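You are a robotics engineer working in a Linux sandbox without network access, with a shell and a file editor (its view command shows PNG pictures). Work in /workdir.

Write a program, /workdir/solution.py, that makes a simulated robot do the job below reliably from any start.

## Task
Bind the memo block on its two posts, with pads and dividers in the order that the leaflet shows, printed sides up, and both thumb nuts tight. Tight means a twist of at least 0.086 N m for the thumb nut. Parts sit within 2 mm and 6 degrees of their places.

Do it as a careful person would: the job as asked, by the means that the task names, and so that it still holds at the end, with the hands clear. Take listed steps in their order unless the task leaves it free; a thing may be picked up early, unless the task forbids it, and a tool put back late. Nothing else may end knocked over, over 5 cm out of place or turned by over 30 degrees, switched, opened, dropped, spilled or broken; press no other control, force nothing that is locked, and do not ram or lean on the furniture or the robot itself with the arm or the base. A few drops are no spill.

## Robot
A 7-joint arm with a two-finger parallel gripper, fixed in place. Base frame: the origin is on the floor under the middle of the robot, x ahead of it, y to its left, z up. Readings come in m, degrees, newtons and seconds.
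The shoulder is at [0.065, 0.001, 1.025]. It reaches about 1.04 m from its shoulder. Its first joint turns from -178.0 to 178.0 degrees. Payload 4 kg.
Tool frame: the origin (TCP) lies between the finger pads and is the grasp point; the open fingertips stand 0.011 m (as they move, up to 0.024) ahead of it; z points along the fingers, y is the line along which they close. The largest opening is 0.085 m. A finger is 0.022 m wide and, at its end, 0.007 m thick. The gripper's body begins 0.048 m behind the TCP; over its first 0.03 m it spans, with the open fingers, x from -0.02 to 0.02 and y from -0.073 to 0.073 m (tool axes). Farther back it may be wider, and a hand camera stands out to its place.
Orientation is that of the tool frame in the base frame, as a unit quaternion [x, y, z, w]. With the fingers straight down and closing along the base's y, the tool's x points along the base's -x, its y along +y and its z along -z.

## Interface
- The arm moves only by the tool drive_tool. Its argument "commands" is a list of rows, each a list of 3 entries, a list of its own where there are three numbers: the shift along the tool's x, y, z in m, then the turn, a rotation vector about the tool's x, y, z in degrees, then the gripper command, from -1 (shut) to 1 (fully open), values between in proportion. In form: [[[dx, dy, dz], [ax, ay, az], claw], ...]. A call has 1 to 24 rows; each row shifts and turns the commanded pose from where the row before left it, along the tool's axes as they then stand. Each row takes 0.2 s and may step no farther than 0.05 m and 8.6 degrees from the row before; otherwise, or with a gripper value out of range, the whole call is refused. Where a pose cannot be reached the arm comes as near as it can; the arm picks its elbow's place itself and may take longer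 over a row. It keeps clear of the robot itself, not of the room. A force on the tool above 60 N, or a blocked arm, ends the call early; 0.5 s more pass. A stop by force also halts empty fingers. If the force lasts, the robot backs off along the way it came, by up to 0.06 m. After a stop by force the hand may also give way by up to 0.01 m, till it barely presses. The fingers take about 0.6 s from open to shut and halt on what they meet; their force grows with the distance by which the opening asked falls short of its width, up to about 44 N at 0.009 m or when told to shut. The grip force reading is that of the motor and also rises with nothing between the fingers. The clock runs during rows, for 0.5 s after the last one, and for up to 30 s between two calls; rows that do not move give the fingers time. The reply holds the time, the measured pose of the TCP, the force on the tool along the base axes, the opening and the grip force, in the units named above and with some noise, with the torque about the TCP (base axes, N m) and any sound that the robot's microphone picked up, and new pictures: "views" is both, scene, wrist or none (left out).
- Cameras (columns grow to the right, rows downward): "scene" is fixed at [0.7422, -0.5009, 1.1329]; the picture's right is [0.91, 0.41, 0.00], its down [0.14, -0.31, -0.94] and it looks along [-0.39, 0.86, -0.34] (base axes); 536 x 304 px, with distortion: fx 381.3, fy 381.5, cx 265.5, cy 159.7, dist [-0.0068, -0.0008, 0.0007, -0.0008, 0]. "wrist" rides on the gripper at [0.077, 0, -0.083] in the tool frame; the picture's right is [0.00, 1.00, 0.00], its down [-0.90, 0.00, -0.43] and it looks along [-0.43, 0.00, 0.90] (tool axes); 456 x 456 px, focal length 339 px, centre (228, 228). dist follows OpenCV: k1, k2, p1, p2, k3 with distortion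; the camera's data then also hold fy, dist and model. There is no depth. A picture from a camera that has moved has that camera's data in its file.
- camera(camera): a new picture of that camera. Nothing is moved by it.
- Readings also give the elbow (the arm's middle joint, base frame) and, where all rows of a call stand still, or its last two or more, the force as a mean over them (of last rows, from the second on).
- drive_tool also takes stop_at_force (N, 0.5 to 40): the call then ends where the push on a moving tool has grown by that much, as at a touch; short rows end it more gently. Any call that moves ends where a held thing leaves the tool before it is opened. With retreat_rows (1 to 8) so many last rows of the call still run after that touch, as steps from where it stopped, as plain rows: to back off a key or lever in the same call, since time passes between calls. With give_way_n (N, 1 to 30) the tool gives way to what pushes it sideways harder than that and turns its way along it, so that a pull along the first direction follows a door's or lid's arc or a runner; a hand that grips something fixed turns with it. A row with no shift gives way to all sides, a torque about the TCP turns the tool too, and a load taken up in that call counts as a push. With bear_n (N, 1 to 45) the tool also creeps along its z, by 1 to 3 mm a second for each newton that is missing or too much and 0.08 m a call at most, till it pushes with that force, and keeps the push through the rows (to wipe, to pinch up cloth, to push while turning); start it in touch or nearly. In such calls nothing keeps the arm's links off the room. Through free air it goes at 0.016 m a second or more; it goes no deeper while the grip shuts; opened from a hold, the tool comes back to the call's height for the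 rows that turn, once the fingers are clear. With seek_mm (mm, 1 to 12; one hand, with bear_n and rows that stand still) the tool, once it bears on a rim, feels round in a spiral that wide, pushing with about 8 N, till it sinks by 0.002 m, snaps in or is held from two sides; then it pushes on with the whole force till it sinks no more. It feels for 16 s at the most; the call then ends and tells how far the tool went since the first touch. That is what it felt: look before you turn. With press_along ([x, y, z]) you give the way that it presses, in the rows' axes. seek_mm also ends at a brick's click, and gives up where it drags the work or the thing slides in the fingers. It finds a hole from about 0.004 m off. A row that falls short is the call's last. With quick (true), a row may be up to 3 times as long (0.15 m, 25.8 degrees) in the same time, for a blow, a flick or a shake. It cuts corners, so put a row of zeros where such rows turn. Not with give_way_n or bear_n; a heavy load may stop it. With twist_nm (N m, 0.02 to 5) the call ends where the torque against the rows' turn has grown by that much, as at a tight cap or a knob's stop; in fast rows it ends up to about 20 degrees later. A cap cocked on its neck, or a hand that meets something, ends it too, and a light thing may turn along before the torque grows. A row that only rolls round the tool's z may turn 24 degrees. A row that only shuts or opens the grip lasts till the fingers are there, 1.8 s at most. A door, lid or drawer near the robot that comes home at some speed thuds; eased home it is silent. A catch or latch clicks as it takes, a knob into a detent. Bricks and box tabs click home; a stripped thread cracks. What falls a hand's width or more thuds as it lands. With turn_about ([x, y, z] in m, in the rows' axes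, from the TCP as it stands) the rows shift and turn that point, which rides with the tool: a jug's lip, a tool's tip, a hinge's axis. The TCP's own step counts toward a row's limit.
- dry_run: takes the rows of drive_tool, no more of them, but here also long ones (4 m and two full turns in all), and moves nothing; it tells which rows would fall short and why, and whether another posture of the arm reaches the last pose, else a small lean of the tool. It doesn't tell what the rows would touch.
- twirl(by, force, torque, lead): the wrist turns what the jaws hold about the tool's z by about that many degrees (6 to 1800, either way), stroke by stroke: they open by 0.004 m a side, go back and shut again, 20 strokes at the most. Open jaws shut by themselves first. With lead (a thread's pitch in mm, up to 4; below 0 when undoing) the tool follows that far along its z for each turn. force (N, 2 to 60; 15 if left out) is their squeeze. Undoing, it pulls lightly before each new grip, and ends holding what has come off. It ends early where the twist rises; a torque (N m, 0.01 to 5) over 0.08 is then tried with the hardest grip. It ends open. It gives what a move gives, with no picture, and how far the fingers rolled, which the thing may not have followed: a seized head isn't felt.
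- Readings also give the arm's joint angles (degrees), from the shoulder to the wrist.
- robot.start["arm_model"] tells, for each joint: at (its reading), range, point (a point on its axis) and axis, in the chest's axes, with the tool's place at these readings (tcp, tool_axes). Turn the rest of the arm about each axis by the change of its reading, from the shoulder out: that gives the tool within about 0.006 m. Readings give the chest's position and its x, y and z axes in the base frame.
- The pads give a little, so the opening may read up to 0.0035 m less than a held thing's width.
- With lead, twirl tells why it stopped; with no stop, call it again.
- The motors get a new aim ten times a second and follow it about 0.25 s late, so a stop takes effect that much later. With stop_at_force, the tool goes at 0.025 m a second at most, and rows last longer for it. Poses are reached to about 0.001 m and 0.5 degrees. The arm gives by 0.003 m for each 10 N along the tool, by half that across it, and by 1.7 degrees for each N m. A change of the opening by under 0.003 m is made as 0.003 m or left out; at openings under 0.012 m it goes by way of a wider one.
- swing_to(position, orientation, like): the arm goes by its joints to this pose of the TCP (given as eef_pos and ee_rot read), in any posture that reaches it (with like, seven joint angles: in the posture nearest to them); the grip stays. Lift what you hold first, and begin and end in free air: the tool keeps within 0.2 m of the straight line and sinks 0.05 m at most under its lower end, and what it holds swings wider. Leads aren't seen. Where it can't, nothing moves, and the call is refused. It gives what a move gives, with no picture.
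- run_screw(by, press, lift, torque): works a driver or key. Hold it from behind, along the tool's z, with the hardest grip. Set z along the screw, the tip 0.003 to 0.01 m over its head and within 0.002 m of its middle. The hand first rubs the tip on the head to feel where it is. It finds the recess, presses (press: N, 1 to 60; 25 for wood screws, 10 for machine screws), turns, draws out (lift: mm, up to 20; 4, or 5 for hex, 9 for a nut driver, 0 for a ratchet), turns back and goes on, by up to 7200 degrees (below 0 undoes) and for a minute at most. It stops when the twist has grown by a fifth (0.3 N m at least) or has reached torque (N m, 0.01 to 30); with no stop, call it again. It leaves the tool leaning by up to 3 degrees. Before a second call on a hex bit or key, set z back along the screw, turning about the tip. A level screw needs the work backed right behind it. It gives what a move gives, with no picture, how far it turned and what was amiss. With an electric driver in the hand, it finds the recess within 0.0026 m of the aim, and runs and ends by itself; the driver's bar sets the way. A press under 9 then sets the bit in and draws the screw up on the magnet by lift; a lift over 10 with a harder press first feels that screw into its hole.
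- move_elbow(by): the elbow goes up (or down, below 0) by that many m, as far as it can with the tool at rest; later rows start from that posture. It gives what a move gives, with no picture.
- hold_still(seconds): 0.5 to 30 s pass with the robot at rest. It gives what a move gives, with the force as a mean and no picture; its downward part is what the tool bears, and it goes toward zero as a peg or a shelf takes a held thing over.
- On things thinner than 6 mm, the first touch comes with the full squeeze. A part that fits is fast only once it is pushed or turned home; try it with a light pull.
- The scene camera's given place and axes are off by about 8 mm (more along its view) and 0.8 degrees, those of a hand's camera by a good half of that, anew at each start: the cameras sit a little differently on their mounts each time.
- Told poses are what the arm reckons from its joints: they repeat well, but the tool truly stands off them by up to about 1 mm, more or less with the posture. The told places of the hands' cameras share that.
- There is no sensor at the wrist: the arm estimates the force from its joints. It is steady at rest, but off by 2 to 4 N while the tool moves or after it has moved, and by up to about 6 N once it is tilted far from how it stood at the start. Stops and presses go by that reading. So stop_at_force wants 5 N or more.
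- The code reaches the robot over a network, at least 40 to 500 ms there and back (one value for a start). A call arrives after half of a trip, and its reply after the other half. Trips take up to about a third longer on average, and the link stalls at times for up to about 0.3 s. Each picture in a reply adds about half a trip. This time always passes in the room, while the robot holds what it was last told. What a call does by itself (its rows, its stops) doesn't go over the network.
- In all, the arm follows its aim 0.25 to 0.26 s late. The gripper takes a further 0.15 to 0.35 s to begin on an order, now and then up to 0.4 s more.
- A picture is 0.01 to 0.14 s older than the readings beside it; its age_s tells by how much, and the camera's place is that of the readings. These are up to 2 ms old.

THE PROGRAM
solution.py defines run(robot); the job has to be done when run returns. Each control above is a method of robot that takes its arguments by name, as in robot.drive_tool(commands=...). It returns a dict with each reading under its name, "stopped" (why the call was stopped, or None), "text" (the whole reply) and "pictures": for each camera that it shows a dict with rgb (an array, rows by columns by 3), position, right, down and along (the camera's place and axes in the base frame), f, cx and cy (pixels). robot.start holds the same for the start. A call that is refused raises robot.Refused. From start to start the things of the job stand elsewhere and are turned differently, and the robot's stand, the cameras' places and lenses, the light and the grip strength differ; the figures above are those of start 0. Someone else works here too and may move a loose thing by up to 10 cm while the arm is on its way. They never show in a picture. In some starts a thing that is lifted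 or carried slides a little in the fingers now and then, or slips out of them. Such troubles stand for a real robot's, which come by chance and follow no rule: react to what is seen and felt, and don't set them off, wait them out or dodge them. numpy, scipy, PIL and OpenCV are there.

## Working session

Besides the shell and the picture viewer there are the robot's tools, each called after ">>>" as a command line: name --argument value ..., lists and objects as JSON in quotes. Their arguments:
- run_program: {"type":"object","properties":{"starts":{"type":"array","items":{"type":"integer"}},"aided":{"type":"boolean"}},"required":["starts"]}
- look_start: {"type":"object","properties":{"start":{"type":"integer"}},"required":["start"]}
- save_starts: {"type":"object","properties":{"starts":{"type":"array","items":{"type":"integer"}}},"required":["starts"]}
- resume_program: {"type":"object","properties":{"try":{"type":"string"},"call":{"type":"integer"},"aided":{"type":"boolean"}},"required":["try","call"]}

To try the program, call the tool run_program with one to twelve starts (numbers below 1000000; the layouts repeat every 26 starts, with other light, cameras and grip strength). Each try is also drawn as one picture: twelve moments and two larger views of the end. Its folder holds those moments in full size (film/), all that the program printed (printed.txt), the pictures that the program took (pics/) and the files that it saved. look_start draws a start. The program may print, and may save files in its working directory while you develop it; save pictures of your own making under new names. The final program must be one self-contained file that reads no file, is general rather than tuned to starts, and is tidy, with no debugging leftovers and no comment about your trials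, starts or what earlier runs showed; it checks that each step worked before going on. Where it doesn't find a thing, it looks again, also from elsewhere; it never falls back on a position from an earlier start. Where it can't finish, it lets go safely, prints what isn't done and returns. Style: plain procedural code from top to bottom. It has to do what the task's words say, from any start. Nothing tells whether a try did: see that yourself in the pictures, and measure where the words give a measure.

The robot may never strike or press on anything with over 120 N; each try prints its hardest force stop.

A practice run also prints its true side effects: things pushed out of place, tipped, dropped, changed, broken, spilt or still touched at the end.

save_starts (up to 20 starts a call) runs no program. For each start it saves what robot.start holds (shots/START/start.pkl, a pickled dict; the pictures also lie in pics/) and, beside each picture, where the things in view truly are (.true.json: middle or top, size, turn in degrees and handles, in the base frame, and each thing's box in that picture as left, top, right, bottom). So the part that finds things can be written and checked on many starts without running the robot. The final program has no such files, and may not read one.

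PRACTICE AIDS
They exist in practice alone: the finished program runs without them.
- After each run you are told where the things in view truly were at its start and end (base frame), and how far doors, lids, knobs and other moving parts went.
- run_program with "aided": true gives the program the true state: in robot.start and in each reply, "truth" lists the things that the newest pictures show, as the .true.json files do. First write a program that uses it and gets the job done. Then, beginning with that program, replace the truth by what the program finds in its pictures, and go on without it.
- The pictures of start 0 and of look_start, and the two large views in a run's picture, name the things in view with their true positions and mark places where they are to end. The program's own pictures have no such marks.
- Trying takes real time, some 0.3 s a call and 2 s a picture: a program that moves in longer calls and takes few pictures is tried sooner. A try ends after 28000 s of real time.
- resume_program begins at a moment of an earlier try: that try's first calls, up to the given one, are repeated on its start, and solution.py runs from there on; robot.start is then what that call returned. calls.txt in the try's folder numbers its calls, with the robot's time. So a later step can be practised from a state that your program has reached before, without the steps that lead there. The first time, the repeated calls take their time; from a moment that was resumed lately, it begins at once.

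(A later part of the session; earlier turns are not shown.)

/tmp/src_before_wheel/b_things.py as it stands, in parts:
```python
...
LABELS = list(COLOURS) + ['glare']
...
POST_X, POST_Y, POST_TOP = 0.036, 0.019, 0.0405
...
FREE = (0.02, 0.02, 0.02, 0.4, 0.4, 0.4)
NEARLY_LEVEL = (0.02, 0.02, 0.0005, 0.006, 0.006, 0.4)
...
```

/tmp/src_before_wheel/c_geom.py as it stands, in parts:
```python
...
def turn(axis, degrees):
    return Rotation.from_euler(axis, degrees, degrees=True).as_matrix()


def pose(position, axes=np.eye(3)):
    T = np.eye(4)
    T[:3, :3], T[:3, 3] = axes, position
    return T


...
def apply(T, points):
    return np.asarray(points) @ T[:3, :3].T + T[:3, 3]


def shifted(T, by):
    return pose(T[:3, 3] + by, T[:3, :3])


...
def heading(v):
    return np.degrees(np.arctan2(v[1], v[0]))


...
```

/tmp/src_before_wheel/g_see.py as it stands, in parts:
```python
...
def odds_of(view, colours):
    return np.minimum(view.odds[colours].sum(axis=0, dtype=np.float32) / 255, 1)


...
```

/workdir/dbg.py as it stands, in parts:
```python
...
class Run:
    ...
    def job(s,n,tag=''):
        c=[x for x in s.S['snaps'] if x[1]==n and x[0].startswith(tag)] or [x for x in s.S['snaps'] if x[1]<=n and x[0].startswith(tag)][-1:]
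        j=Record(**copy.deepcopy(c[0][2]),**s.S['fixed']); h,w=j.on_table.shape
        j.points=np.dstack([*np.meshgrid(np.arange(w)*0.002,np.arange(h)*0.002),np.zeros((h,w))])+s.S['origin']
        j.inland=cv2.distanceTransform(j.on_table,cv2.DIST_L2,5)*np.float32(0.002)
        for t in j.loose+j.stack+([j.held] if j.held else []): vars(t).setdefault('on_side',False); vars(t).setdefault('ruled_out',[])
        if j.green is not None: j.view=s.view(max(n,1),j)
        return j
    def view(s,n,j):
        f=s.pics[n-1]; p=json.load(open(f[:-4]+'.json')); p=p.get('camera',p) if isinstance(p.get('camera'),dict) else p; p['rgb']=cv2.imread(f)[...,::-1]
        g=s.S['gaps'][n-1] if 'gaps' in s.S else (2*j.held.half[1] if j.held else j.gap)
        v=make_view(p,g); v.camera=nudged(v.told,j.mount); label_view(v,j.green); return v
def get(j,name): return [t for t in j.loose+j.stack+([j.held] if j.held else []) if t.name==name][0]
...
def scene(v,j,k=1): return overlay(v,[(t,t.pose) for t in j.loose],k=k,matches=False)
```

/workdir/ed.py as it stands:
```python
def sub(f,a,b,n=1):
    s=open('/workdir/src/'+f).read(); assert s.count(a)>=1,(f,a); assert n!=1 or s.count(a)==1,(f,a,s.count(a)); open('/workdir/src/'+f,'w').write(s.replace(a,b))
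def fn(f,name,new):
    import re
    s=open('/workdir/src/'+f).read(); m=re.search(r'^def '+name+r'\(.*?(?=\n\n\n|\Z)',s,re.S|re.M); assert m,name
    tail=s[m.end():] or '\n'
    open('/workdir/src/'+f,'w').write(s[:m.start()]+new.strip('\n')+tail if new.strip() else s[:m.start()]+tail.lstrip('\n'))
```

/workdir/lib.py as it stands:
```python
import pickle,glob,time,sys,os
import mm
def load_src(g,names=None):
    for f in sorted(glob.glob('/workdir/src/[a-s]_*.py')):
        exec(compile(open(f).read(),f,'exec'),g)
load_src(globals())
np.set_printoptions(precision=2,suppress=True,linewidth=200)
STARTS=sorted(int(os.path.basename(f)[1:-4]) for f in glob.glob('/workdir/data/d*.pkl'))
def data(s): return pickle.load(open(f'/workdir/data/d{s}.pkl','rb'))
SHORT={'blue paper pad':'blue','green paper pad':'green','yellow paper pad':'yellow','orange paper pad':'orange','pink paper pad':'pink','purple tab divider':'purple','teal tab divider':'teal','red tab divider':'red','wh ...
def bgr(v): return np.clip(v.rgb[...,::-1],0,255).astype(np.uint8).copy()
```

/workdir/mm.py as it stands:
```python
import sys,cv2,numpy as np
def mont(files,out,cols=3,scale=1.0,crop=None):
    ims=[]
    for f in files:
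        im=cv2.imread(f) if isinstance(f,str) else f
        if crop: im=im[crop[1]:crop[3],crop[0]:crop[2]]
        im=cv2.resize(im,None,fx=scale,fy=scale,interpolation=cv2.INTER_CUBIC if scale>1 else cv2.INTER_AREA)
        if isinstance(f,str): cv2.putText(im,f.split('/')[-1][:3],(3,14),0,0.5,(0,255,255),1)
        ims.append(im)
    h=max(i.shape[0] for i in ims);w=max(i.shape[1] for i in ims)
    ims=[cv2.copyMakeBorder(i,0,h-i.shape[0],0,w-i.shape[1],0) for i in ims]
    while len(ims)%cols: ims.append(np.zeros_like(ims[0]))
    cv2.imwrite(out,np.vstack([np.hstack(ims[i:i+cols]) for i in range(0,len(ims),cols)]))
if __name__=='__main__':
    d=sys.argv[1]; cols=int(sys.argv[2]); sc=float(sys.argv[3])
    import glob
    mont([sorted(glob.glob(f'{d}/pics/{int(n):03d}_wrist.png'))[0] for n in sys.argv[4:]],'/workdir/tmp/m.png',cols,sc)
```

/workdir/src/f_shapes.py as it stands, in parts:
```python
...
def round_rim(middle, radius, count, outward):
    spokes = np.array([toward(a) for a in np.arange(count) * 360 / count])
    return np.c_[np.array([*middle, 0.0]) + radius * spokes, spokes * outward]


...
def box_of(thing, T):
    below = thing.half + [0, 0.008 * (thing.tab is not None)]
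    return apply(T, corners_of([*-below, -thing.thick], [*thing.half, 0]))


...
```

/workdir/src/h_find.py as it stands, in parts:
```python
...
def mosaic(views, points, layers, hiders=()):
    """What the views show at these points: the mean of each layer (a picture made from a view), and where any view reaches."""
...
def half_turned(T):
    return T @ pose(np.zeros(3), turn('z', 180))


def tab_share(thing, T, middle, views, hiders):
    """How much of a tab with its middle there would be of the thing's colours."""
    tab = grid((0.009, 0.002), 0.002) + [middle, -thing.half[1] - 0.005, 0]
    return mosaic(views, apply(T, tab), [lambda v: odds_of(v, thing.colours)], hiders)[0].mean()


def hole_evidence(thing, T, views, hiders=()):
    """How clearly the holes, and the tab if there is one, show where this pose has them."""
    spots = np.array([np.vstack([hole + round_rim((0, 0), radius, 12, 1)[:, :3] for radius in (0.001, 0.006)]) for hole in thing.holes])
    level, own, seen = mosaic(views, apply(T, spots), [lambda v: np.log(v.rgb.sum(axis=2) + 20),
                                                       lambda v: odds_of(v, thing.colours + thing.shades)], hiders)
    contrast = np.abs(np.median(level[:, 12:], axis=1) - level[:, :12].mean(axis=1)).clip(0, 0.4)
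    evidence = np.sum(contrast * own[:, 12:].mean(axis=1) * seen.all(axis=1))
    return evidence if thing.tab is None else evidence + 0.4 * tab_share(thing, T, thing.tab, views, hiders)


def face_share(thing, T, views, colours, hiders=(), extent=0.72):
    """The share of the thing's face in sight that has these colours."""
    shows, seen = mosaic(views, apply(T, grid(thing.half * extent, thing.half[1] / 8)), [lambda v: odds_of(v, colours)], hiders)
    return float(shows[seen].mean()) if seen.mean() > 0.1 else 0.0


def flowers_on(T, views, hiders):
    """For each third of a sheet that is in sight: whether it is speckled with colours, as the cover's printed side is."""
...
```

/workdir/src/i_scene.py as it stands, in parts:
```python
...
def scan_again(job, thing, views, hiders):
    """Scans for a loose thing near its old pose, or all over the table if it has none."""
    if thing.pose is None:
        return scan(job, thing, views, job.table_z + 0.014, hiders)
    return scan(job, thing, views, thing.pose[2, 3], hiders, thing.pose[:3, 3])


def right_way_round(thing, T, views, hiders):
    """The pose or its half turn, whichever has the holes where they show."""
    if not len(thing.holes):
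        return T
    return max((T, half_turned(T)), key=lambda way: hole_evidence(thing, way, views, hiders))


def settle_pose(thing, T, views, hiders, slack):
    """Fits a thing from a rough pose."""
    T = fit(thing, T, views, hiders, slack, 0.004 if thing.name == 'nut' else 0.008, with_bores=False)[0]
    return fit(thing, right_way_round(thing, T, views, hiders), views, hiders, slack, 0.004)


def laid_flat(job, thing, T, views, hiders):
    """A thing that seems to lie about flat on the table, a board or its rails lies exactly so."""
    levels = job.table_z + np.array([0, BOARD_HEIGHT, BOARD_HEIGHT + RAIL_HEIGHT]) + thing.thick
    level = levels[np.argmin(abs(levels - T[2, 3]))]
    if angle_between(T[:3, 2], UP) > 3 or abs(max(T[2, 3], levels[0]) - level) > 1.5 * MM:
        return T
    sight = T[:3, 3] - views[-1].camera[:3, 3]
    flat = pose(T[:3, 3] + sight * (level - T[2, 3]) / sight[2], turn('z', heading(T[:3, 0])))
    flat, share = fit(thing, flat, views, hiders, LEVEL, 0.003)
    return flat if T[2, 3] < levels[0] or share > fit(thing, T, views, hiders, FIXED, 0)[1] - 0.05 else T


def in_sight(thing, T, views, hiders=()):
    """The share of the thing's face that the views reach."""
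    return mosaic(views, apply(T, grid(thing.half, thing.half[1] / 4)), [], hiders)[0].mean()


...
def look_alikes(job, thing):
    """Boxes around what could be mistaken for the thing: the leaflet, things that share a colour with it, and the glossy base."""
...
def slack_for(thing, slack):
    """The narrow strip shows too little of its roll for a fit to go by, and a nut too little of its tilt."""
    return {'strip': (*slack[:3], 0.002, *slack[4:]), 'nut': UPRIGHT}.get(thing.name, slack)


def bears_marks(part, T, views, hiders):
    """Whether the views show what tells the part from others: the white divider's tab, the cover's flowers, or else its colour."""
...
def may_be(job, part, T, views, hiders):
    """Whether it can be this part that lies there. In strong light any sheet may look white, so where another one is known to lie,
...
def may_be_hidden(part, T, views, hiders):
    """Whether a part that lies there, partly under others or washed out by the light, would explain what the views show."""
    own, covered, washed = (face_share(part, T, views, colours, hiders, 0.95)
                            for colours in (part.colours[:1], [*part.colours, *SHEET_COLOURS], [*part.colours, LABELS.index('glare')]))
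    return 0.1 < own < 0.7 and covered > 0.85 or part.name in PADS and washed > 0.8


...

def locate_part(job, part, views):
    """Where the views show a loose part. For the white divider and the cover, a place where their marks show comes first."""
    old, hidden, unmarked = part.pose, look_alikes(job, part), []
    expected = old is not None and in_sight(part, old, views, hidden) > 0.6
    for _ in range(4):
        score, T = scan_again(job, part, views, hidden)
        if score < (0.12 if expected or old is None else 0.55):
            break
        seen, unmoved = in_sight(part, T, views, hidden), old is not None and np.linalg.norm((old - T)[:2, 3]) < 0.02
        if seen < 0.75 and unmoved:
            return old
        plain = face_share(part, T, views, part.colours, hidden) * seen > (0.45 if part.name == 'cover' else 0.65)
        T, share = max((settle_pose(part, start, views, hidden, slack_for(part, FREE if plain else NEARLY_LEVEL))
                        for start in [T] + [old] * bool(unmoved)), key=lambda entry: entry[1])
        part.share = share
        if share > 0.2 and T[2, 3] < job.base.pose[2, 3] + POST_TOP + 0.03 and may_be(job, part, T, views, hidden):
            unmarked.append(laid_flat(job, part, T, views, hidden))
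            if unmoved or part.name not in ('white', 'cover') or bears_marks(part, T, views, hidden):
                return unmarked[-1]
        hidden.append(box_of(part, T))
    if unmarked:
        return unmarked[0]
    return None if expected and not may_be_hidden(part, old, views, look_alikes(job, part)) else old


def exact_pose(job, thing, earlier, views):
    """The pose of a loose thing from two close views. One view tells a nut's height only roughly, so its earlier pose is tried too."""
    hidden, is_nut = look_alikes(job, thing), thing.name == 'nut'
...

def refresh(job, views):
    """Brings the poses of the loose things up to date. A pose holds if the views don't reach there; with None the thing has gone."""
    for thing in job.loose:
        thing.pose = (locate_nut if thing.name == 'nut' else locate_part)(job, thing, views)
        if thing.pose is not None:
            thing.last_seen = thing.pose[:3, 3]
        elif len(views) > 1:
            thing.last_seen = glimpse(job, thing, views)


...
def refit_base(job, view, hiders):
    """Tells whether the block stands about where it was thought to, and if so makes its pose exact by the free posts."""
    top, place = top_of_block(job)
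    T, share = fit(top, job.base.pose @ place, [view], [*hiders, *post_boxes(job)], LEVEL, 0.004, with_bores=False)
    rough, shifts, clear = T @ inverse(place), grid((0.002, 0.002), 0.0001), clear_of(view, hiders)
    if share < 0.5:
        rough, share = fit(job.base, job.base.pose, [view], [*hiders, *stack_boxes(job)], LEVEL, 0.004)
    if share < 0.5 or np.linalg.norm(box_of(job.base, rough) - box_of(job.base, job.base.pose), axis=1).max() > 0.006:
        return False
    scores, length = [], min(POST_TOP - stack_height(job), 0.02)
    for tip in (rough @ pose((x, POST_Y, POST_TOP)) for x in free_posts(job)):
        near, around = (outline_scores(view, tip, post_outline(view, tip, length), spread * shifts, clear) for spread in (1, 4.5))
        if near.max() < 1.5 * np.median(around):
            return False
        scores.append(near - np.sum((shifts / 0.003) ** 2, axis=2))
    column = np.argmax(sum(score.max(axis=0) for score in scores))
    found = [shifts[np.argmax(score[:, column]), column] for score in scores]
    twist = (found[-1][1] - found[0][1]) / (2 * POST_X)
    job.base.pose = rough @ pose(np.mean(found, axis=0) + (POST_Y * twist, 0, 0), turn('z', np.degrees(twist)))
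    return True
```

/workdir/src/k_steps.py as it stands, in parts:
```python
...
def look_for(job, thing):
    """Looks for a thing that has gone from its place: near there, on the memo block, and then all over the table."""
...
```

```bash
cd /workdir && python3 - <<'P'
from dbg import *
import mm
r=Run('048_start157')
j=r.job(120,'')
ims=[bgr(r.view(n,j)) for n in (1,2,4,5,120,121,122,127,133)]
mm.mont(ims,'tmp/m.png',3,0.95)
P
grep -n "" runs/048_start157/log.txt | sed -n '/pick_up yellow/,/thread_on/p' | cut -c1-170 | head -70
```

```text
90:  384 v49  pick_up yellow True
91:  389 v50  pick_up -> False gap61.9 F0
92:  389 v50  unearth yellow
93:  389 v50   look_for yellow
94:  392 v51   look_for -> True 
95:  392 v51  unearth -> True 
96:  392 v51  pick_up yellow True
97:  396 v52  pick_up -> False gap61.9 F0
98:  396 v52  unearth yellow
99:  396 v52   look_for yellow
100:  400 v53   look_for -> True 
101:  400 v53  unearth -> True 
102:  400 v53  pick_up yellow True
103:  404 v54  pick_up -> False gap61.9 F0
104:  404 v54  unearth yellow
105:  404 v54   look_for yellow
106:  409 v55   look_for -> True 
107:  409 v55  unearth -> True 
108:  409 v55  pick_up yellow True
109:  413 v56  pick_up -> False gap61.9 F0
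110:  413 v56  unearth yellow
111:  413 v56   look_for yellow
112:  422 v58   look_for -> True 
113:  422 v58  unearth -> True 
114:  422 v58  pick_up yellow True
115:  427 v59   turn_face -> None 
116:  427 v59   best_grasp yellow -> plan(spin0 lean46 shift-36 depth5.5 cost0.8 roll94 direct) (557.9 374.1 781.8 y105.0 t0.0) sh0.36
117:  431 v60  pick_up -> False gap61.9 F0
118:  431 v60  pick_up yellow True
119:  436 v61   best_grasp yellow -> plan(spin0 lean46 shift-36 depth5.5 cost0.8 roll94 direct) (559.3 373.9 781.8 y105.0 t0.0) sh0.37
120:  440 v62  pick_up -> False gap61.9 F0
121:  440 v62  pick_up yellow True
122:  444 v63   best_grasp yellow -> plan(spin0 lean46 shift-36 depth5.5 cost0.8 roll94 direct) (559.4 374.0 781.8 y105.0 t0.0) sh0.38
123:  449 v64  pick_up -> False gap61.9 F0
124:  449 v64  pick_up yellow True
125:  453 v65   best_grasp yellow -> plan(spin0 lean46 shift-36 depth5.5 cost0.8 roll94 direct) (559.3 373.9 781.8 y105.0 t0.0) sh0.36
126:  457 v66  pick_up -> False gap61.9 F0
127:  457 v66  pick_up yellow True
128:  462 v67   best_grasp yellow -> plan(spin0 lean46 shift-36 depth5.5 cost0.8 roll94 direct) (559.6 373.9 781.8 y105.0 t0.0) sh0.37
129:  466 v68  pick_up -> False gap61.9 F0
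130:  466 v68  pick_up yellow True
131:  470 v69   best_grasp yellow -> plan(spin0 lean46 shift-36 depth5.5 cost0.8 roll94 direct) (559.3 374.1 781.8 y105.0 t0.0) sh0.37
132:  475 v70  pick_up -> False gap61.9 F0
133:  475 v70  pick_up yellow True
134:  479 v71   best_grasp yellow -> plan(spin0 lean46 shift-36 depth5.5 cost0.8 roll94 direct) (559.8 374.1 781.8 y104.9 t0.0) sh0.34
135:  484 v72  pick_up -> False gap61.9 F0
136:  484 v72  pick_up yellow True
137:  488 v73   best_grasp yellow -> plan(spin0 lean46 shift-36 depth5.5 cost0.8 roll94 direct) (559.4 373.9 781.7 y105.0 t0.0) sh0.36
138:  492 v74  pick_up -> False gap61.9 F0
139:  492 v74  pick_up yellow True
140:  497 v75  pick_up -> False gap61.9 F0
141:  497 v75  pick_up yellow True
142:  500 v76   turn_face -> None 
143:  500 v76   best_grasp yellow -> plan(spin0 lean14 shift0 depth5.0 cost1.1 roll-117 direct) (566.4 365.3 743.8 y-74.9 t0.0) sh0.99
144:  507 v77   best_grasp yellow -> plan(spin0 lean14 shift0 depth5.0 cost1.1 roll-117 direct) (566.5 365.3 743.8 y-75.0 t0.0) sh0.84
145:  517 v77   feel  -> 0.18m  z761.7
146:  522 v78   refit_held  -> 0.55m (-4.6 -0.1 17.8 y-0.5 t14.0) gap51.8 F20 sh0.82 0.95
147:  522 v78  pick_up -> True gap51.8 F20
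148:  522 v78  thread_on
```

View /workdir/tmp/m.png

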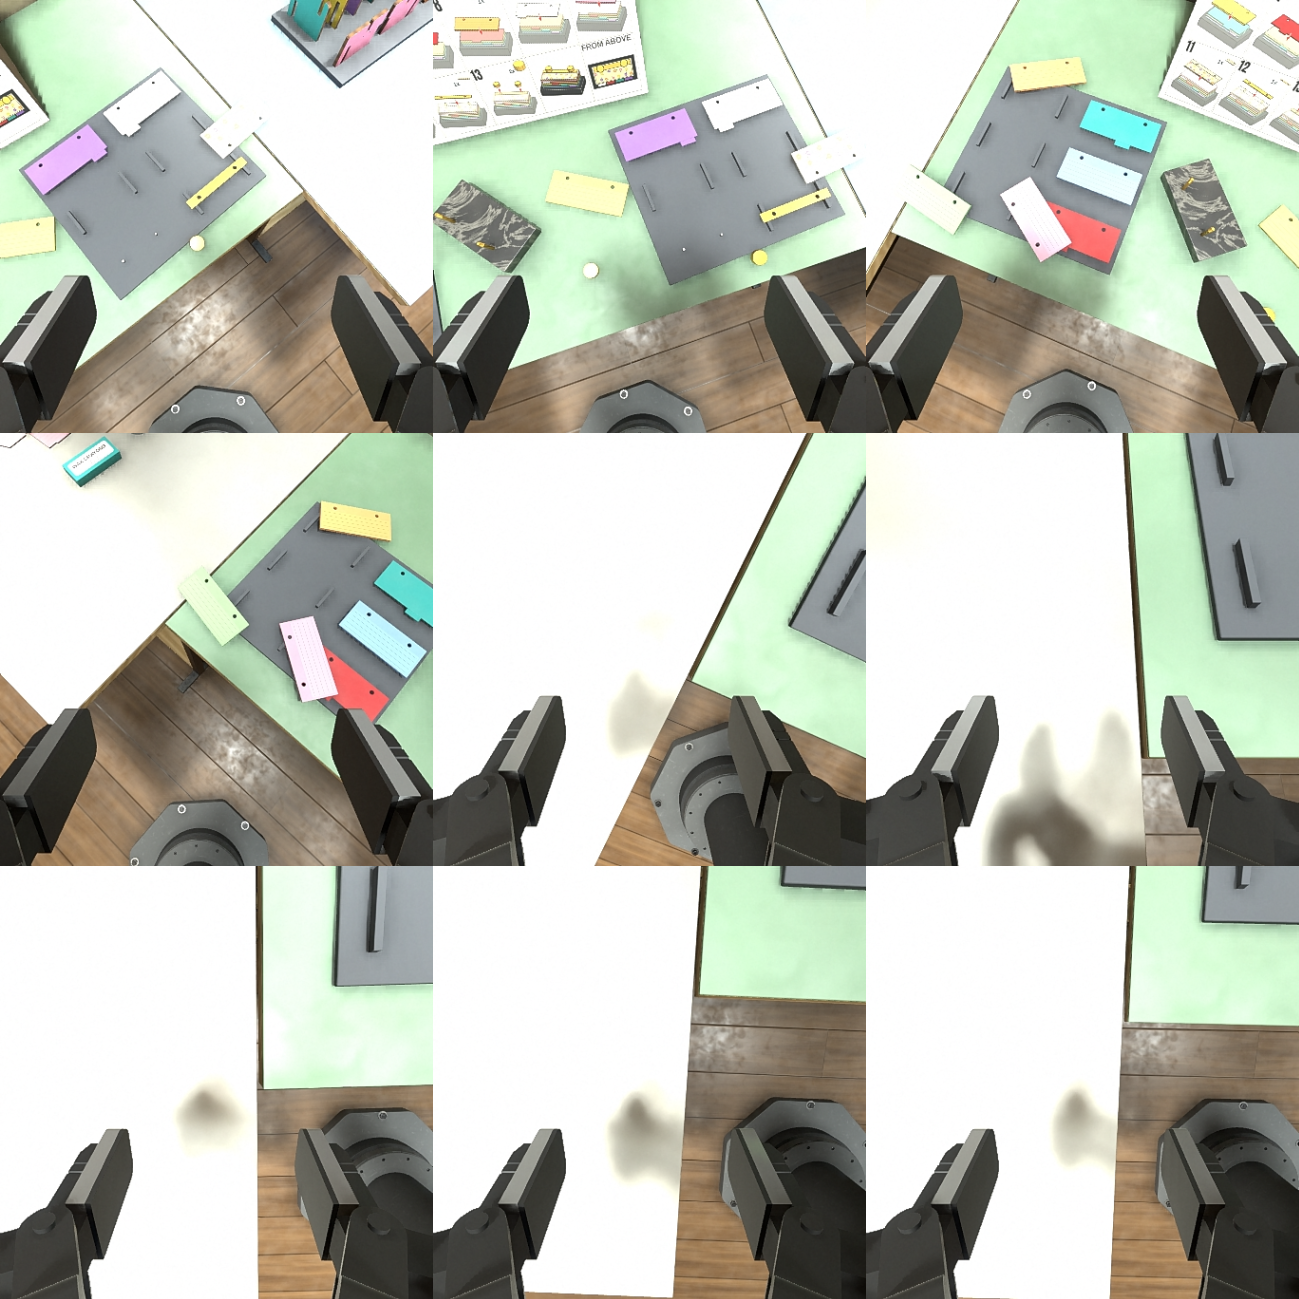

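```bash
cd /workdir && sed -n 1,104p src/h_find.py; cat src/g_see.py src/b_things.py; python3 - <<'P'
from dbg import *
r=Run('048_start157')
j=r.job(119,'pick_up')
views=[r.view(n,j) for n in (1,2,3,4,5)]
for name in('cover',):
  part=get(j,name); part.pose=None
  hidden=look_alikes(j,part)
  for _ in range(12):
    score,T=scan_again(j,part,views,hidden)
    if T is None: break
    seen=in_sight(part,T,views,hidden); fs=face_share(part,T,views,part.colours,hidden)
    T,share=settle_pose(part,T,views,hidden,FREE if fs*seen>.45 else NEARLY_LEVEL)
    print(name,'%.2f'%score,np.round(T[:3,3]*1000),round(heading(T[:3,0])),'seen %.2f fs %.2f share %.2f holes %.2f'%(seen,fs,share,hole_evidence(part,T,views,hidden)),flowers_on(T,views,hidden))
    hidden.append(box_of(part,T))
P
```

```text
# ---------------------------------------------------------------- finding things in pictures

def mosaic(views, points, layers, hiders=()):
    """What the views show at these points: the mean of each layer (a picture made from a view), and where any view reaches."""
    sums, weights = np.zeros((len(layers), *points.shape[:2]), np.float32), np.zeros(points.shape[:2], np.float32)
    for view in views:
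        pixels = project(view, points)
        weight = sample(clear_of(view, hiders), pixels)
        for total, layer in zip(sums, layers):
            total += weight * sample(layer(view), pixels)
        weights += weight
    return (*(sums / np.maximum(weights, 1e-3)), weights > 0.5)


def stencils(thing, yaw, step, margin):
    """The thing's face and a band around it, as they lie at this yaw."""
    points = grid([np.ceil((np.hypot(*thing.half) + margin) / step) * step] * 2, step) @ turn('z', yaw)
    outside = (abs(points[..., :2]) - thing.half).max(axis=2)
    if thing.name == 'nut':
        outside = np.linalg.norm(points, axis=2) - thing.half[0]
    face, band = outside < -step / 4, (outside > step) & (outside < margin)
    return (face / face.sum()).astype(np.float32), (band / band.sum()).astype(np.float32)


def search(thing, points, face_score, band_score, yaws=None):
    """Slides the thing's outline over a mosaic of points; gives the best score and its pose."""
    step = points[0, 1, 0] - points[0, 0, 0]
    if yaws is None:
        yaws = [0] if thing.name == 'nut' else np.arange(0, 180, min(5, np.degrees(3 * step / thing.half[0])))
    found = []
    for yaw in yaws:
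        face, band = stencils(thing, yaw, step, max(0.009, 4 * step))
        score = (cv2.filter2D(face_score, -1, face, borderType=cv2.BORDER_CONSTANT)
                 + cv2.filter2D(band_score, -1, band, borderType=cv2.BORDER_CONSTANT))
        at = np.unravel_index(np.argmax(score), score.shape)
        found.append((float(score[at]), pose(points[at], turn('z', yaw))))
    return max(found, key=lambda entry: entry[0])


def edge_matches(thing, T, view, own, clear, reach, with_bores):
    """Looks across the thing's outline for the nearest edges at which its colour ends."""
    rim = np.vstack([thing.rim, thing.bores]) if with_bores else thing.rim
    points, normals = rim[:, :3].copy(), rim[:, 3:]
    side_shows = np.sum(normals * (apply(inverse(T), view.camera[:3, 3]) - points), axis=1) > 0
    top = project(view, apply(T, points))
    points[side_shows, 2] -= thing.thick * (thing.name not in ('nut', 'base'))
    pixels = project(view, apply(T, points))
    along = unit(project(view, apply(T, points + np.cross(UP, normals) * MM)) - pixels)
    across = along[:, ::-1] * [-1, 1]
    offsets = np.arange(-reach - 3, reach + 3.1, 0.5)
    lines = pixels[:, None] + offsets[:, None] * across[:, None]
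    colours = sum(sample(view.rgb, lines + k * along[:, None]) for k in (-1, 0, 1)) / 3
    slope = np.linalg.norm(colours[:, 2:] - colours[:, :-2], axis=2)
    slope = np.pad(slope, ((0, 0), (1, 1)), mode='edge')
    inside = sample(own, lines)
    inner, outer = (inside[:, :-12] + inside[:, 2:-10]) / 2, np.minimum(inside[:, 12:], inside[:, 10:-2])
    peak = (slope[:, 6:-6] >= slope[:, 5:-7]) & (slope[:, 6:-6] >= slope[:, 7:-5])
    score = peak * slope[:, 6:-6] * (0.1 + inner) * (1.25 - outer) / (1 + (offsets[6:-6] / reach) ** 2)
    rows, at = np.arange(len(points)), np.argmax(score, axis=1)
    before, middle, after = (slope[rows, at + 6 + k] for k in (-1, 0, 1))
    offset = offsets[at + 6] + 0.25 * (before - after) / np.minimum(before - 2 * middle + after, -1e-6)
    visible = sample(clear, lines[:, [0, len(offsets) // 2, -1]]).min(axis=1) > 0.99
    good = visible & (score[rows, at] > 3) & (inner[rows, at] > 0.2)
    side = np.abs(np.sum((pixels - top) * across, axis=1))
    weight = np.minimum(score[rows, at] / 12, 1) / (1 + np.minimum(side, 2))
    target = np.sum(pixels * across, axis=1) + offset
    return Record(view=view, points=points[good], across=across[good], target=target[good], weight=weight[good],
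                  visible=visible.sum())


def fit(thing, T, views, hiders=(), slack=FREE, first_miss=0.008, with_bores=True):
    """Moves a pose till the thing's outline lies on the edges in the views; slack is how far it may be off, in its own axes.
    Gives the pose and the share of the outline in sight that lies on edges."""
    looks = [(view, np.maximum(odds_of(view, thing.colours), 0.4 * odds_of(view, thing.shades)), clear_of(view, hiders)) for view in views]
    step, share = np.zeros(6), 0.0
    for miss in (first_miss, first_miss / 2, first_miss / 4, 0, 0):
        matches = []
        for view, own, clear in looks:
            reach = np.clip(round(miss * view.f / np.linalg.norm(view.camera[:3, 3] - T[:3, 3])), 2, 30)
            matches.append(edge_matches(thing, nudged(T, step), view, own, clear, reach, with_bores and miss < 0.003))

        def errors(step):
            moved = nudged(T, step)
            return [np.sum(project(m.view, apply(moved, m.points)) * m.across, axis=1) - m.target for m in matches]

        weights = np.concatenate([m.weight for m in matches])
        if len(weights) < 8:
            return T, 0.0
        for _ in range(4):
            error = np.concatenate(errors(step))
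            slopes = np.array([np.concatenate(errors(step + d)) - error for d in np.eye(6) * 1e-5]).T / 1e-5
            trust = weights ** 2 / (1 + (error / (0.5 + 250 * miss)) ** 2)
            prior = np.diag(1 / np.square(slack))
            step = step - np.linalg.solve(slopes.T @ (trust[:, None] * slopes) + prior, slopes.T @ (trust * error) + prior @ step)
        share = np.sum(abs(np.concatenate(errors(step))) < 1.2) / max(sum(m.visible for m in matches), len(thing.rim) / 3)
    return nudged(T, step), float(share)


def half_turned(T):
    return T @ pose(np.zeros(3), turn('z', 180))




# ---------------------------------------------------------------- colours

def log_colours(view):
    levels = np.log(cv2.GaussianBlur(view.rgb, (0, 0), 0.7) + 6)
    return np.dstack([levels[..., 0] - levels[..., 1], levels[..., 2] - levels[..., 1], levels[..., 1]])


def table_colour(views):
    """The green of the table in this light: the commonest greenish colour of the views."""
    pixels = np.vstack([log_colours(view)[::4, ::4].reshape(-1, 3) for view in views])
    pixels = pixels[(pixels[:, 0] < -0.04) & (pixels[:, 1] < -0.04) & (pixels[:, 2] > 4.0)]
    colour = np.median(pixels, axis=0)
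    return np.median(pixels[np.linalg.norm(pixels[:, :2] - colour[:2], axis=1) < 0.06], axis=0)


def label_view(view, table):
    """Gives each pixel its odds of showing each colour. An overexposed channel may stand for more light than it shows."""
    red, blue, level = np.moveaxis(log_colours(view) - table.astype(np.float32), 2, 0)
    over = np.moveaxis(view.rgb - np.maximum(cv2.blur(view.rgb, (5, 5)).max(axis=(0, 1)), 225), 2, 0)
    glare = np.clip((np.median(over, axis=0) + 12) / 8, 0, 1) * np.clip((view.rgb.min(axis=2) - 180) / 30, 0, 1)
    trust = 1 - 0.8 * np.clip((over + 20) / 10, 0, 1) * np.clip((-over.min(axis=0) - 10) / 10, 0, 1)
    spread, odds = 0.036 + 0.02 * np.clip(-level, 0, 2), []
    for name, shades in COLOURS.items():
        reds, blues, levels = np.array(shades, np.float32).T
        misses = np.array([np.interp(level, levels, reds) - red, 0 * level, np.interp(level, levels, blues) - blue], np.float32)
        brighter = -np.sum(misses * trust ** 2, axis=0) / np.sum(trust ** 2, axis=0)
        misses = np.minimum(misses + brighter, (misses + brighter) * trust)
        off = np.hypot(misses[0] - misses[1], misses[2] - misses[1])
        off = off / spread / (1 + 1.2 * np.hypot(reds[2] - 0.1, blues[2] - 0.05) * (name not in ('green', 'blue')))
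        lit = level + np.maximum(brighter, 0) * (1 - trust[1])
        beyond = (lit - np.clip(lit, levels[0], levels[-1])) / 0.12
        odds.append((1 + (off ** 2 + beyond ** 2) / 6) ** -4)
    odds = np.array(odds) / (np.sum(odds, axis=0) + 0.004)
    glare *= 1 - odds[LABELS.index('pink')] - odds[LABELS.index('blue')]
    view.odds = np.round(np.concatenate([odds, glare[None]]) * 255).astype(np.uint8)


def odds_of(view, colours):
    return np.minimum(view.odds[colours].sum(axis=0, dtype=np.float32) / 255, 1)


def clear_of(view, boxes):
    """A mask of the pixels that neither the fingers nor these boxes hide. With None for the boxes, nothing is hidden."""
    mask = np.ones(view.rgb.shape[:2], np.uint8)
    for box in [] if boxes is None else [*(apply(view.tool, b) for b in finger_boxes(view.gap)), *boxes]:
        depths = apply(inverse(view.camera), box)[:, 2] - 0.01
        cuts = [a + (b - a) * p / (p - q) for a, p in zip(box, depths) for b, q in zip(box, depths) if p > 0 > q]
        front = np.array([*box[depths > 0], *cuts])
        if len(front) > 2:
            cv2.fillConvexPoly(mask, cv2.convexHull(np.round(project(view, front)).astype(np.int32)), 0)
    return mask.astype(np.float32)

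# Colours from shade to full light, as log(red / green), log(blue / green) and log(green), less those of the table.
COLOURS = {
    'table': [(0.07, -0.13, -1.5), (0.02, -0.04, -0.6), (0.0, 0.0, -0.1), (0.0, 0.0, 0.3)],
    'grey': [(0.22, 0.1, -2.2), (0.17, 0.17, -1.1), (0.15, 0.19, -0.6), (0.15, 0.2, -0.2)],
    'white': [(0.22, 0.07, -0.5), (0.18, 0.12, 0.1), (0.17, 0.15, 0.4), (0.17, 0.15, 0.7)],
    'wood': [(0.45, -0.08, -1.9), (0.42, -0.05, -1.2), (0.38, -0.02, -0.8), (0.33, 0.02, -0.55)],
    'blue': [(0.06, 0.25, -1.3), (0.0, 0.31, -0.8), (-0.04, 0.35, -0.1), (-0.04, 0.35, 0.45)],
    'green': [(0.03, -0.29, -1.2), (-0.01, -0.21, -0.6), (-0.04, -0.15, 0.0), (-0.03, -0.11, 0.5)],
    'yellow': [(0.38, -0.63, -1.1), (0.33, -0.54, -0.5), (0.25, -0.41, 0.2), (0.23, -0.37, 0.65)],
    'orange': [(0.63, -0.4, -1.3), (0.54, -0.3, -0.6), (0.45, -0.23, 0.1), (0.42, -0.21, 0.45)],
    'pink': [(0.6, 0.16, -1.3), (0.54, 0.23, -0.6), (0.45, 0.27, 0.1), (0.42, 0.27, 0.4)],
    'purple': [(0.55, 0.6, -1.8), (0.49, 0.63, -1.2), (0.43, 0.67, -0.6), (0.41, 0.65, 0.0)],
    'teal': [(-0.5, 0.0, -1.5), (-0.53, 0.05, -0.9), (-0.59, 0.14, -0.1), (-0.55, 0.14, 0.3)],
    'red': [(1.28, 0.02, -2.4), (1.2, 0.05, -1.8), (1.06, 0.15, -1.2), (0.99, 0.18, -0.4)],
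    'cream': [(0.33, -0.1, -1.0), (0.28, -0.06, -0.4), (0.22, 0.02, 0.1), (0.2, 0.03, 0.6)],
    'brass': [(0.45, -0.8, -1.9), (0.42, -0.72, -0.9), (0.34, -0.55, 0.05), (0.17, -0.1, 0.5)],
}
LABELS = list(COLOURS) + ['glare']
BRASSY = ('brass', 'yellow', 'glare')
PALE = ('white', 'cream', 'wood', 'grey', 'glare')
PADS = ('blue', 'green', 'yellow', 'orange', 'pink')
TAB_MIDDLES = {'white': -0.042, 'red': -0.014, 'teal': 0.014, 'purple': 0.042}
POST_X, POST_Y, POST_TOP = 0.036, 0.019, 0.0405
HOLE_Y = 0.017
RULED_LINES = 0.00625 - 0.00682 * np.arange(5)
BASE_HEIGHT, BOARD_HEIGHT, RAIL_HEIGHT = 0.026, 0.006, 0.007
RAILS = [(x, y) for x in (-0.123, -0.027, 0.027, 0.123) for y in (-0.092, 0.0, 0.092)]
SLOTS = [(x, y) for x in (-0.075, 0.075) for y in (-0.092, 0.0, 0.092)]
PINS = [(-0.105, -0.092), (-0.045, -0.092), (0.045, 0.092), (0.105, 0.092)]
SHEET_COLOURS = [LABELS.index(c) for c in (*PADS, *TAB_MIDDLES, 'cream', 'brass')]

# How far a fit may move a thing, along and about its own axes.
FREE = (0.02, 0.02, 0.02, 0.4, 0.4, 0.4)
NEARLY_LEVEL = (0.02, 0.02, 0.0005, 0.006, 0.006, 0.4)
LEVEL = (0.02, 0.02, 0.00003, 0.0002, 0.0002, 0.4)
UNCALIBRATED = (0.02, 0.02, 0.02, 0.003, 0.003, 0.1)
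UPRIGHT = (0.02, 0.02, 0.02, 0.0002, 0.0002, 0.0002)
IN_FINGERS = (0.02, 0.001, 0.02, 0.002, 0.4, 0.01)
SAGGING = (0.0003, 0.0003, 0.02, 0.0002, 0.0002, 0.0002)
FIXED = (1e-7,) * 6
cover 1.21 [810. 213. 754.] -42 seen 1.00 fs 0.99 share 0.95 holes 0.80 [np.False_, np.False_, np.False_]
cover 1.09 [221. 553. 759.] 99 seen 1.00 fs 0.83 share 0.91 holes 0.59 [np.False_, np.False_, np.False_]
cover 0.88 [566. 365. 746.] -75 seen 1.00 fs 0.62 share 0.80 holes 0.52 [np.False_, np.False_, np.False_]
cover 0.53 [908. 241. 754.] 50 seen 0.99 fs 0.90 share 0.00 holes 0.00 [np.False_, np.False_, np.False_]
cover 0.47 [791.  54. 751.] 142 seen 1.00 fs 0.98 share 0.77 holes 0.80 [np.False_, np.False_, np.False_]
cover 0.43 [336. 578. 754.] -45 seen 1.00 fs 0.26 share 0.33 holes 0.29 [np.False_, np.False_, np.False_]
cover 0.37 [ 87. 647. 739.] -57 seen 1.00 fs 0.53 share 0.33 holes 0.01 [np.False_, np.False_, np.False_]
cover 0.34 [328. 777. 754.] -15 seen 1.00 fs 0.15 share 0.34 holes 0.28 [np.True_, np.False_, np.True_]
cover 0.24 [994. 198. 745.] 45 seen 0.91 fs 1.00 share 0.34 holes 0.00 [np.False_, np.False_, np.False_]
cover 0.24 [966. 245. 754.] 60 seen 0.71 fs 0.86 share 0.00 holes 0.00 [np.False_, np.False_, np.False_]
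cover 0.23 [249. 948. 750.] -43 seen 0.96 fs 1.00 share 0.20 holes 0.00 [np.False_, np.False_, np.False_]
cover 0.30 [211. 909. 750.] 134 seen 0.92 fs 1.00 share 0.17 holes 0.00 [np.False_, np.False_, np.False_]
```

```bash
cd /workdir && python3 - <<'P'
from dbg import *
import mm
r=Run('048_start157')
ims=[]
for n in (49,51,53,55,58):
    j=r.job(n,'pick_up'); y=get(j,'yellow'); o=get(j,'orange')
    print(n,np.round(y.pose[:3,3]*1000),None if o.pose is None else np.round(o.pose[:3,3]*1000))
    for m in (n,n+1):
        v=r.view(m,j); print('   v',m,{c:round(face_share(y,y.pose,[v],[LABELS.index(c)]),2) for c in ('yellow','orange','brass','cream','glare','white')})
        if len(ims)<9: ims.append(scene(v,j))
mm.mont(ims,'tmp/m.png',3,0.9)
P
```

```text
49 [328. 778. 753.] [329. 778. 752.]
   v 49 {'yellow': 0.0, 'orange': 0.0, 'brass': 0.0, 'cream': 0.0, 'glare': 0.0, 'white': 0.0}
   v 50 {'yellow': 0.0, 'orange': 0.98, 'brass': 0.0, 'cream': 0.0, 'glare': 0.0, 'white': 0.0}
51 [328. 778. 754.] [330. 779. 751.]
   v 51 {'yellow': 0.04, 'orange': 0.93, 'brass': 0.01, 'cream': 0.0, 'glare': 0.0, 'white': 0.0}
   v 52 {'yellow': 0.0, 'orange': 0.98, 'brass': 0.0, 'cream': 0.0, 'glare': 0.0, 'white': 0.0}
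53 [328. 778. 754.] [330. 779. 751.]
   v 53 {'yellow': 0.05, 'orange': 0.92, 'brass': 0.02, 'cream': 0.0, 'glare': 0.0, 'white': 0.0}
   v 54 {'yellow': 0.0, 'orange': 0.98, 'brass': 0.0, 'cream': 0.0, 'glare': 0.0, 'white': 0.0}
55 [328. 777. 754.] [330. 779. 751.]
   v 55 {'yellow': 0.03, 'orange': 0.94, 'brass': 0.01, 'cream': 0.0, 'glare': 0.0, 'white': 0.0}
   v 56 {'yellow': 0.0, 'orange': 0.98, 'brass': 0.0, 'cream': 0.0, 'glare': 0.0, 'white': 0.0}
58 [550. 370. 782.] [330. 779. 751.]
   v 58 {'yellow': 0.41, 'orange': 0.29, 'brass': 0.25, 'cream': 0.01, 'glare': 0.02, 'white': 0.0}
   v 59 {'yellow': 0.27, 'orange': 0.14, 'brass': 0.13, 'cream': 0.17, 'glare': 0.31, 'white': 0.05}
```

View /workdir/tmp/m.png

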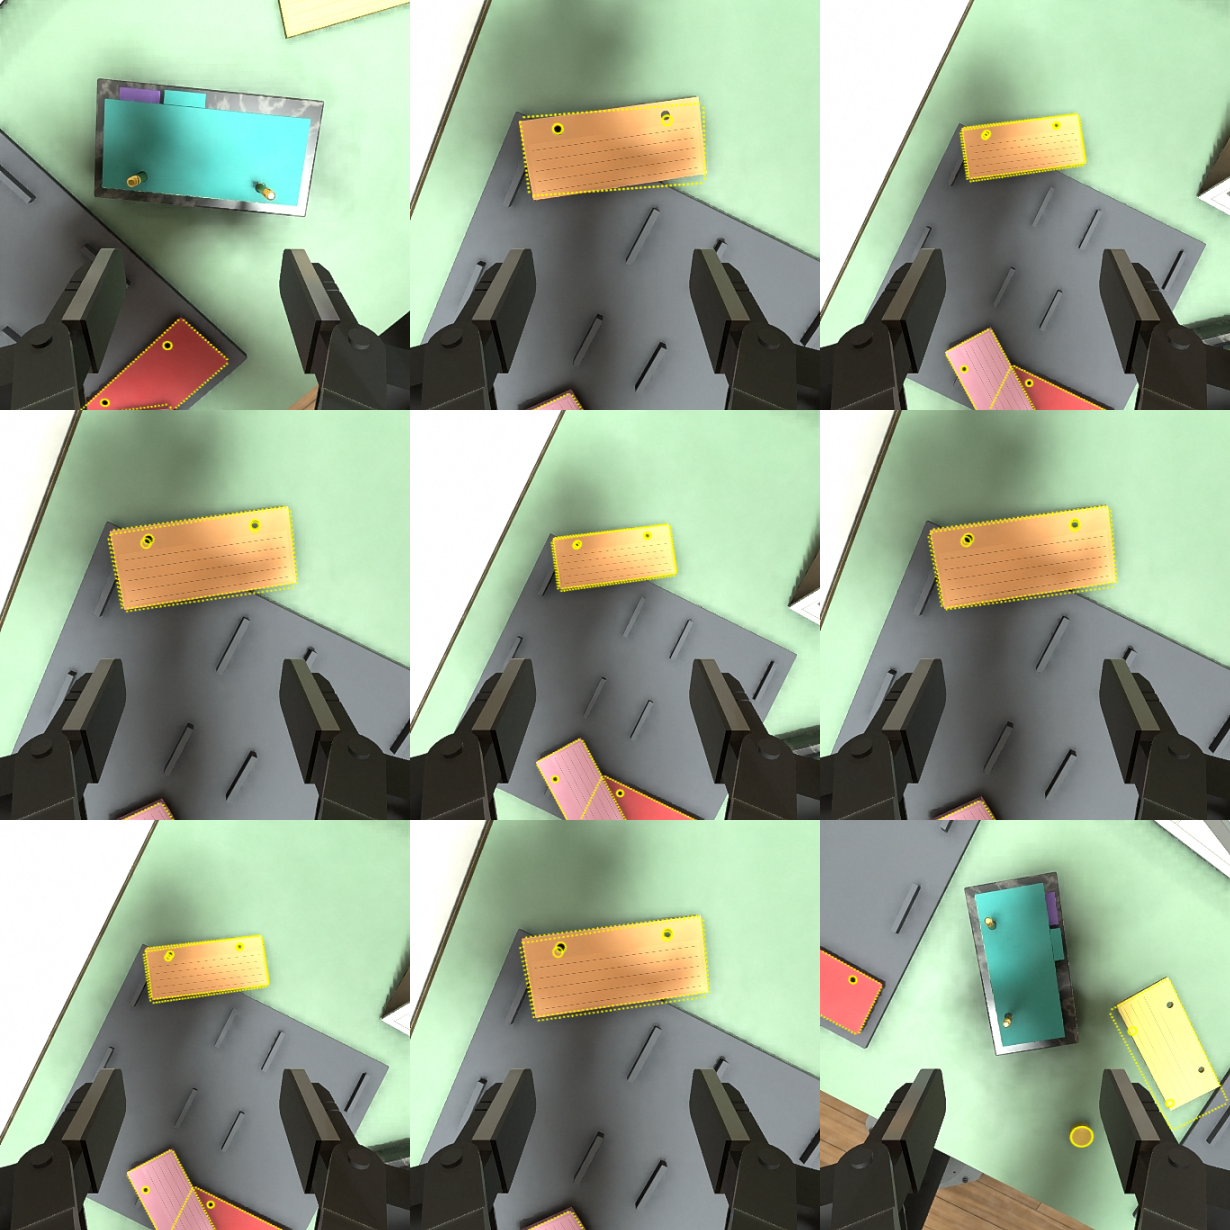

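```bash
cd /workdir && python3 - <<'P'
from ed import *
fn('h_find.py','hole_evidence','''def hole_evidence(thing, T, views, hiders=()):
    """How clearly the holes show where this pose has them."""
    spots = np.array([np.vstack([hole + round_rim((0, 0), radius, 12, 1)[:, :3] for radius in (0.001, 0.006)]) for hole in thing.holes])
    level, own, seen = mosaic(views, apply(T, spots), [lambda v: np.log(v.rgb.sum(axis=2) + 20),
                                                       lambda v: odds_of(v, thing.colours + thing.shades)], hiders)
    contrast = np.abs(np.median(level[:, 12:], axis=1) - level[:, :12].mean(axis=1)).clip(0, 0.4)
    return np.sum(contrast * own[:, 12:].mean(axis=1) * seen.all(axis=1))
''')
fn('i_scene.py','right_way_round','''def right_way_round(thing, T, views, hiders):
    """The pose or its half turn, whichever has the holes, and the tab if there is one, where they show."""
    if not len(thing.holes):
        return T
    return max((T, half_turned(T)), key=lambda way: hole_evidence(thing, way, views, hiders)
               + (0 if thing.tab is None else 0.4 * tab_share(thing, way, thing.tab, views, hiders)))


def at_level(T, view, level):
    """The pose, moved along the view's line of sight to this height."""
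    sight = T[:3, 3] - view.camera[:3, 3]
    return shifted(T, sight * (level - T[2, 3]) / sight[2])
''')
sub('i_scene.py','''    sight = T[:3, 3] - views[-1].camera[:3, 3]
    flat = pose(T[:3, 3] + sight * (level - T[2, 3]) / sight[2], turn('z', heading(T[:3, 0])))
''','''    flat = at_level(pose(T[:3, 3], turn('z', heading(T[:3, 0]))), views[-1], level)
''')
fn('i_scene.py','locate_part','''def locate_part(job, part, views):
    """Where the views show a loose part. Other furniture is pale too, so the white divider and the cover have to show their holes
    or most of their outline; a place where their marks show comes first."""
    old, hidden, unmarked, pale = part.pose, look_alikes(job, part), [], part.name in ('white', 'cover')
    expected = old is not None and in_sight(part, old, views, hidden) > 0.6
    for _ in range(8 if pale else 4):
        score, T = scan_again(job, part, views, hidden)
        if score < (0.12 if expected or old is None else 0.55):
            break
        seen, unmoved = in_sight(part, T, views, hidden), old is not None and np.linalg.norm((old - T)[:2, 3]) < 0.02
        if seen < 0.75 and unmoved:
            return old
        plain = face_share(part, T, views, part.colours, hidden) * seen > (0.45 if part.name == 'cover' else 0.65)
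        starts = [T] + [old] * bool(unmoved) + [at_level(T, views[-1], job.table_z + 0.008)] * bool(T[2, 3] > job.table_z + 0.022)
        T, share = max((settle_pose(part, start, views, hidden, slack_for(part, FREE if plain else NEARLY_LEVEL)) for start in starts),
                       key=lambda entry: entry[1])
        part.share = share
        shaped = share > (0.7 if pale and hole_evidence(part, T, views, hidden) < 0.1 else 0.2)
        if shaped and T[2, 3] < job.base.pose[2, 3] + POST_TOP + 0.03 and may_be(job, part, T, views, hidden):
            unmarked.append(laid_flat(job, part, T, views, hidden))
            if unmoved or not pale or bears_marks(part, T, views, hidden):
                return unmarked[-1]
        hidden.append(box_of(part, T))
    if unmarked:
        return unmarked[0]
    return None if expected and not may_be_hidden(part, old, views, look_alikes(job, part)) else old
''')
sub('k_steps.py','''    refresh(job, views)
    if thing.pose is None or np.linalg.norm(thing.pose[:3, 3] - before[:3, 3]) > 0.03:
        return False
''','''    refresh(job, views)
    thing.ruled_out += [before] * (thing.pose is None)
    if thing.pose is None or np.linalg.norm(thing.pose[:3, 3] - before[:3, 3]) > 0.03:
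        return False
''')
sub('k_steps.py','''            return True
    return look_for(job, thing)
''','''            return True
    thing.ruled_out = []
    return look_for(job, thing)
''')
P
grep -n "hole_evidence" src/*.py tmp/*.py | head; ./build.sh; cat tmp/surv2.py; cat tmp/rb.py | head -30; cat tmp/ident.py | head -40
```

```text
src/h_find.py:111:def hole_evidence(thing, T, views, hiders=()):
src/i_scene.py:129:    return max((T, half_turned(T)), key=lambda way: hole_evidence(thing, way, views, hiders)
src/i_scene.py:287:        shaped = share > (0.7 if pale and hole_evidence(part, T, views, hidden) < 0.1 else 0.2)
tmp/tight_test.py:594:def hole_evidence(thing, T, views, hiders=()):
tmp/tight_test.py:740:    return max((T, half_turned(T)), key=lambda way: hole_evidence(thing, way, views, hiders))
import sys; sys.path.insert(0,'/workdir/tmp')
from surv import *
from truth import truth
for d in (sys.argv[1:] or RUNS):
    try: r,j,V=survey_of(d)
    except Exception as e: continue
    j.loose=[*make_parts().values(),make_nut(),make_nut()]
    s=int(d.split('start')[1])%26
    tr=data(s)['truth'] if s in STARTS else truth(s)
    refresh(j,V); print(d,end=' ')
    for t in j.loose:
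        c=[np.array(x['centre']) for x in tr if SHORT.get(x['name'])==t.name]
        if t.on_side: print('WHEEL',end=' ')
        if t.pose is None: print(t.name,'None',end=' | '); continue
        if not c: print(t.name,'?',end=' | '); continue
        e=min((t.pose[:3,3]-t.thick/2*UP-x for x in c),key=np.linalg.norm)*1000
        if np.linalg.norm(e[:2])>6: print(t.name,e.round(),end=' | ')
    print()
import sys; sys.path.insert(0,'/workdir')
from dbg import *
from multiprocessing import Pool
def one(d):
    r=Run(os.path.basename(d)); out=[]
    for t,n,_ in r.S['snaps']:
        if t.startswith('refit_base'):
            j=r.job(n,'refit_base'); v=j.view; hid=held_box(j,v); ok=refit_base(j,v,hid)
            if not ok: out.append((d[-8:],n,len(j.stack),None)); continue
            clear=clear_of(v,hid); L=min(POST_TOP-stack_height(j),.02); sh=grid((.009,.009),.0003); row=[]
            for x in free_posts(j):
                tip=j.base.pose@pose((x,POST_Y,POST_TOP)); s=outline_scores(v,tip,post_outline(v,tip,L),sh,clear)
                far=np.linalg.norm(sh,axis=2)>.003
                row.append((s[30,30],np.median(s),s[far].max()))
            out.append((d[-8:],n,len(j.stack),np.array(row)))
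    return out
if __name__=='__main__':
    R=sum(Pool(2).map(one,sorted(glob.glob('runs/03[56]*'))),[]); pickle.dump(R,open('tmp/rb.pkl','wb'))
from dbg import *
import sys
NAMES=[*PADS,*TAB_MIDDLES,'cream']
for d in sorted(glob.glob('runs/044_*')+glob.glob('runs/039_*'))[int(sys.argv[1])::2]:
    r=Run(os.path.basename(d)); seen=set(); out=[]
    for tag,n,st in r.S['snaps']:
        if tag.startswith('best_grasp') and n not in seen and st['held'] is None and tag.split()[1] not in('nut','strip'):
            seen.add(n); j=r.job(n,tag); v=j.view; t=get(j,tag.split()[1])
            sh={c:face_share(t,t.pose,[v],[LABELS.index(c)]) for c in NAMES+['glare']}
            own=sh['cream' if t.name=='cover' else t.name]; o=max((c for c in NAMES if c!=t.name and not(c=='cream' and t.name=='cover')),key=sh.get)
            tab='' if t.tab is None else ' tab%.2f/%.2f'%tuple(tab_share(t,t.pose,w*t.tab,[v],()) for w in(1,-1))
            if sh[o]>0.5*own or t.name=='white' or (t.tab is not None and float(tab[4:8])<.6): out.append('v%d %s %.2f %s %.2f g%.2f%s'%(n,t.name,own,o,sh[o],sh['glare'],tab))
    print(d[5:],' | '.join(out),flush=True)
```

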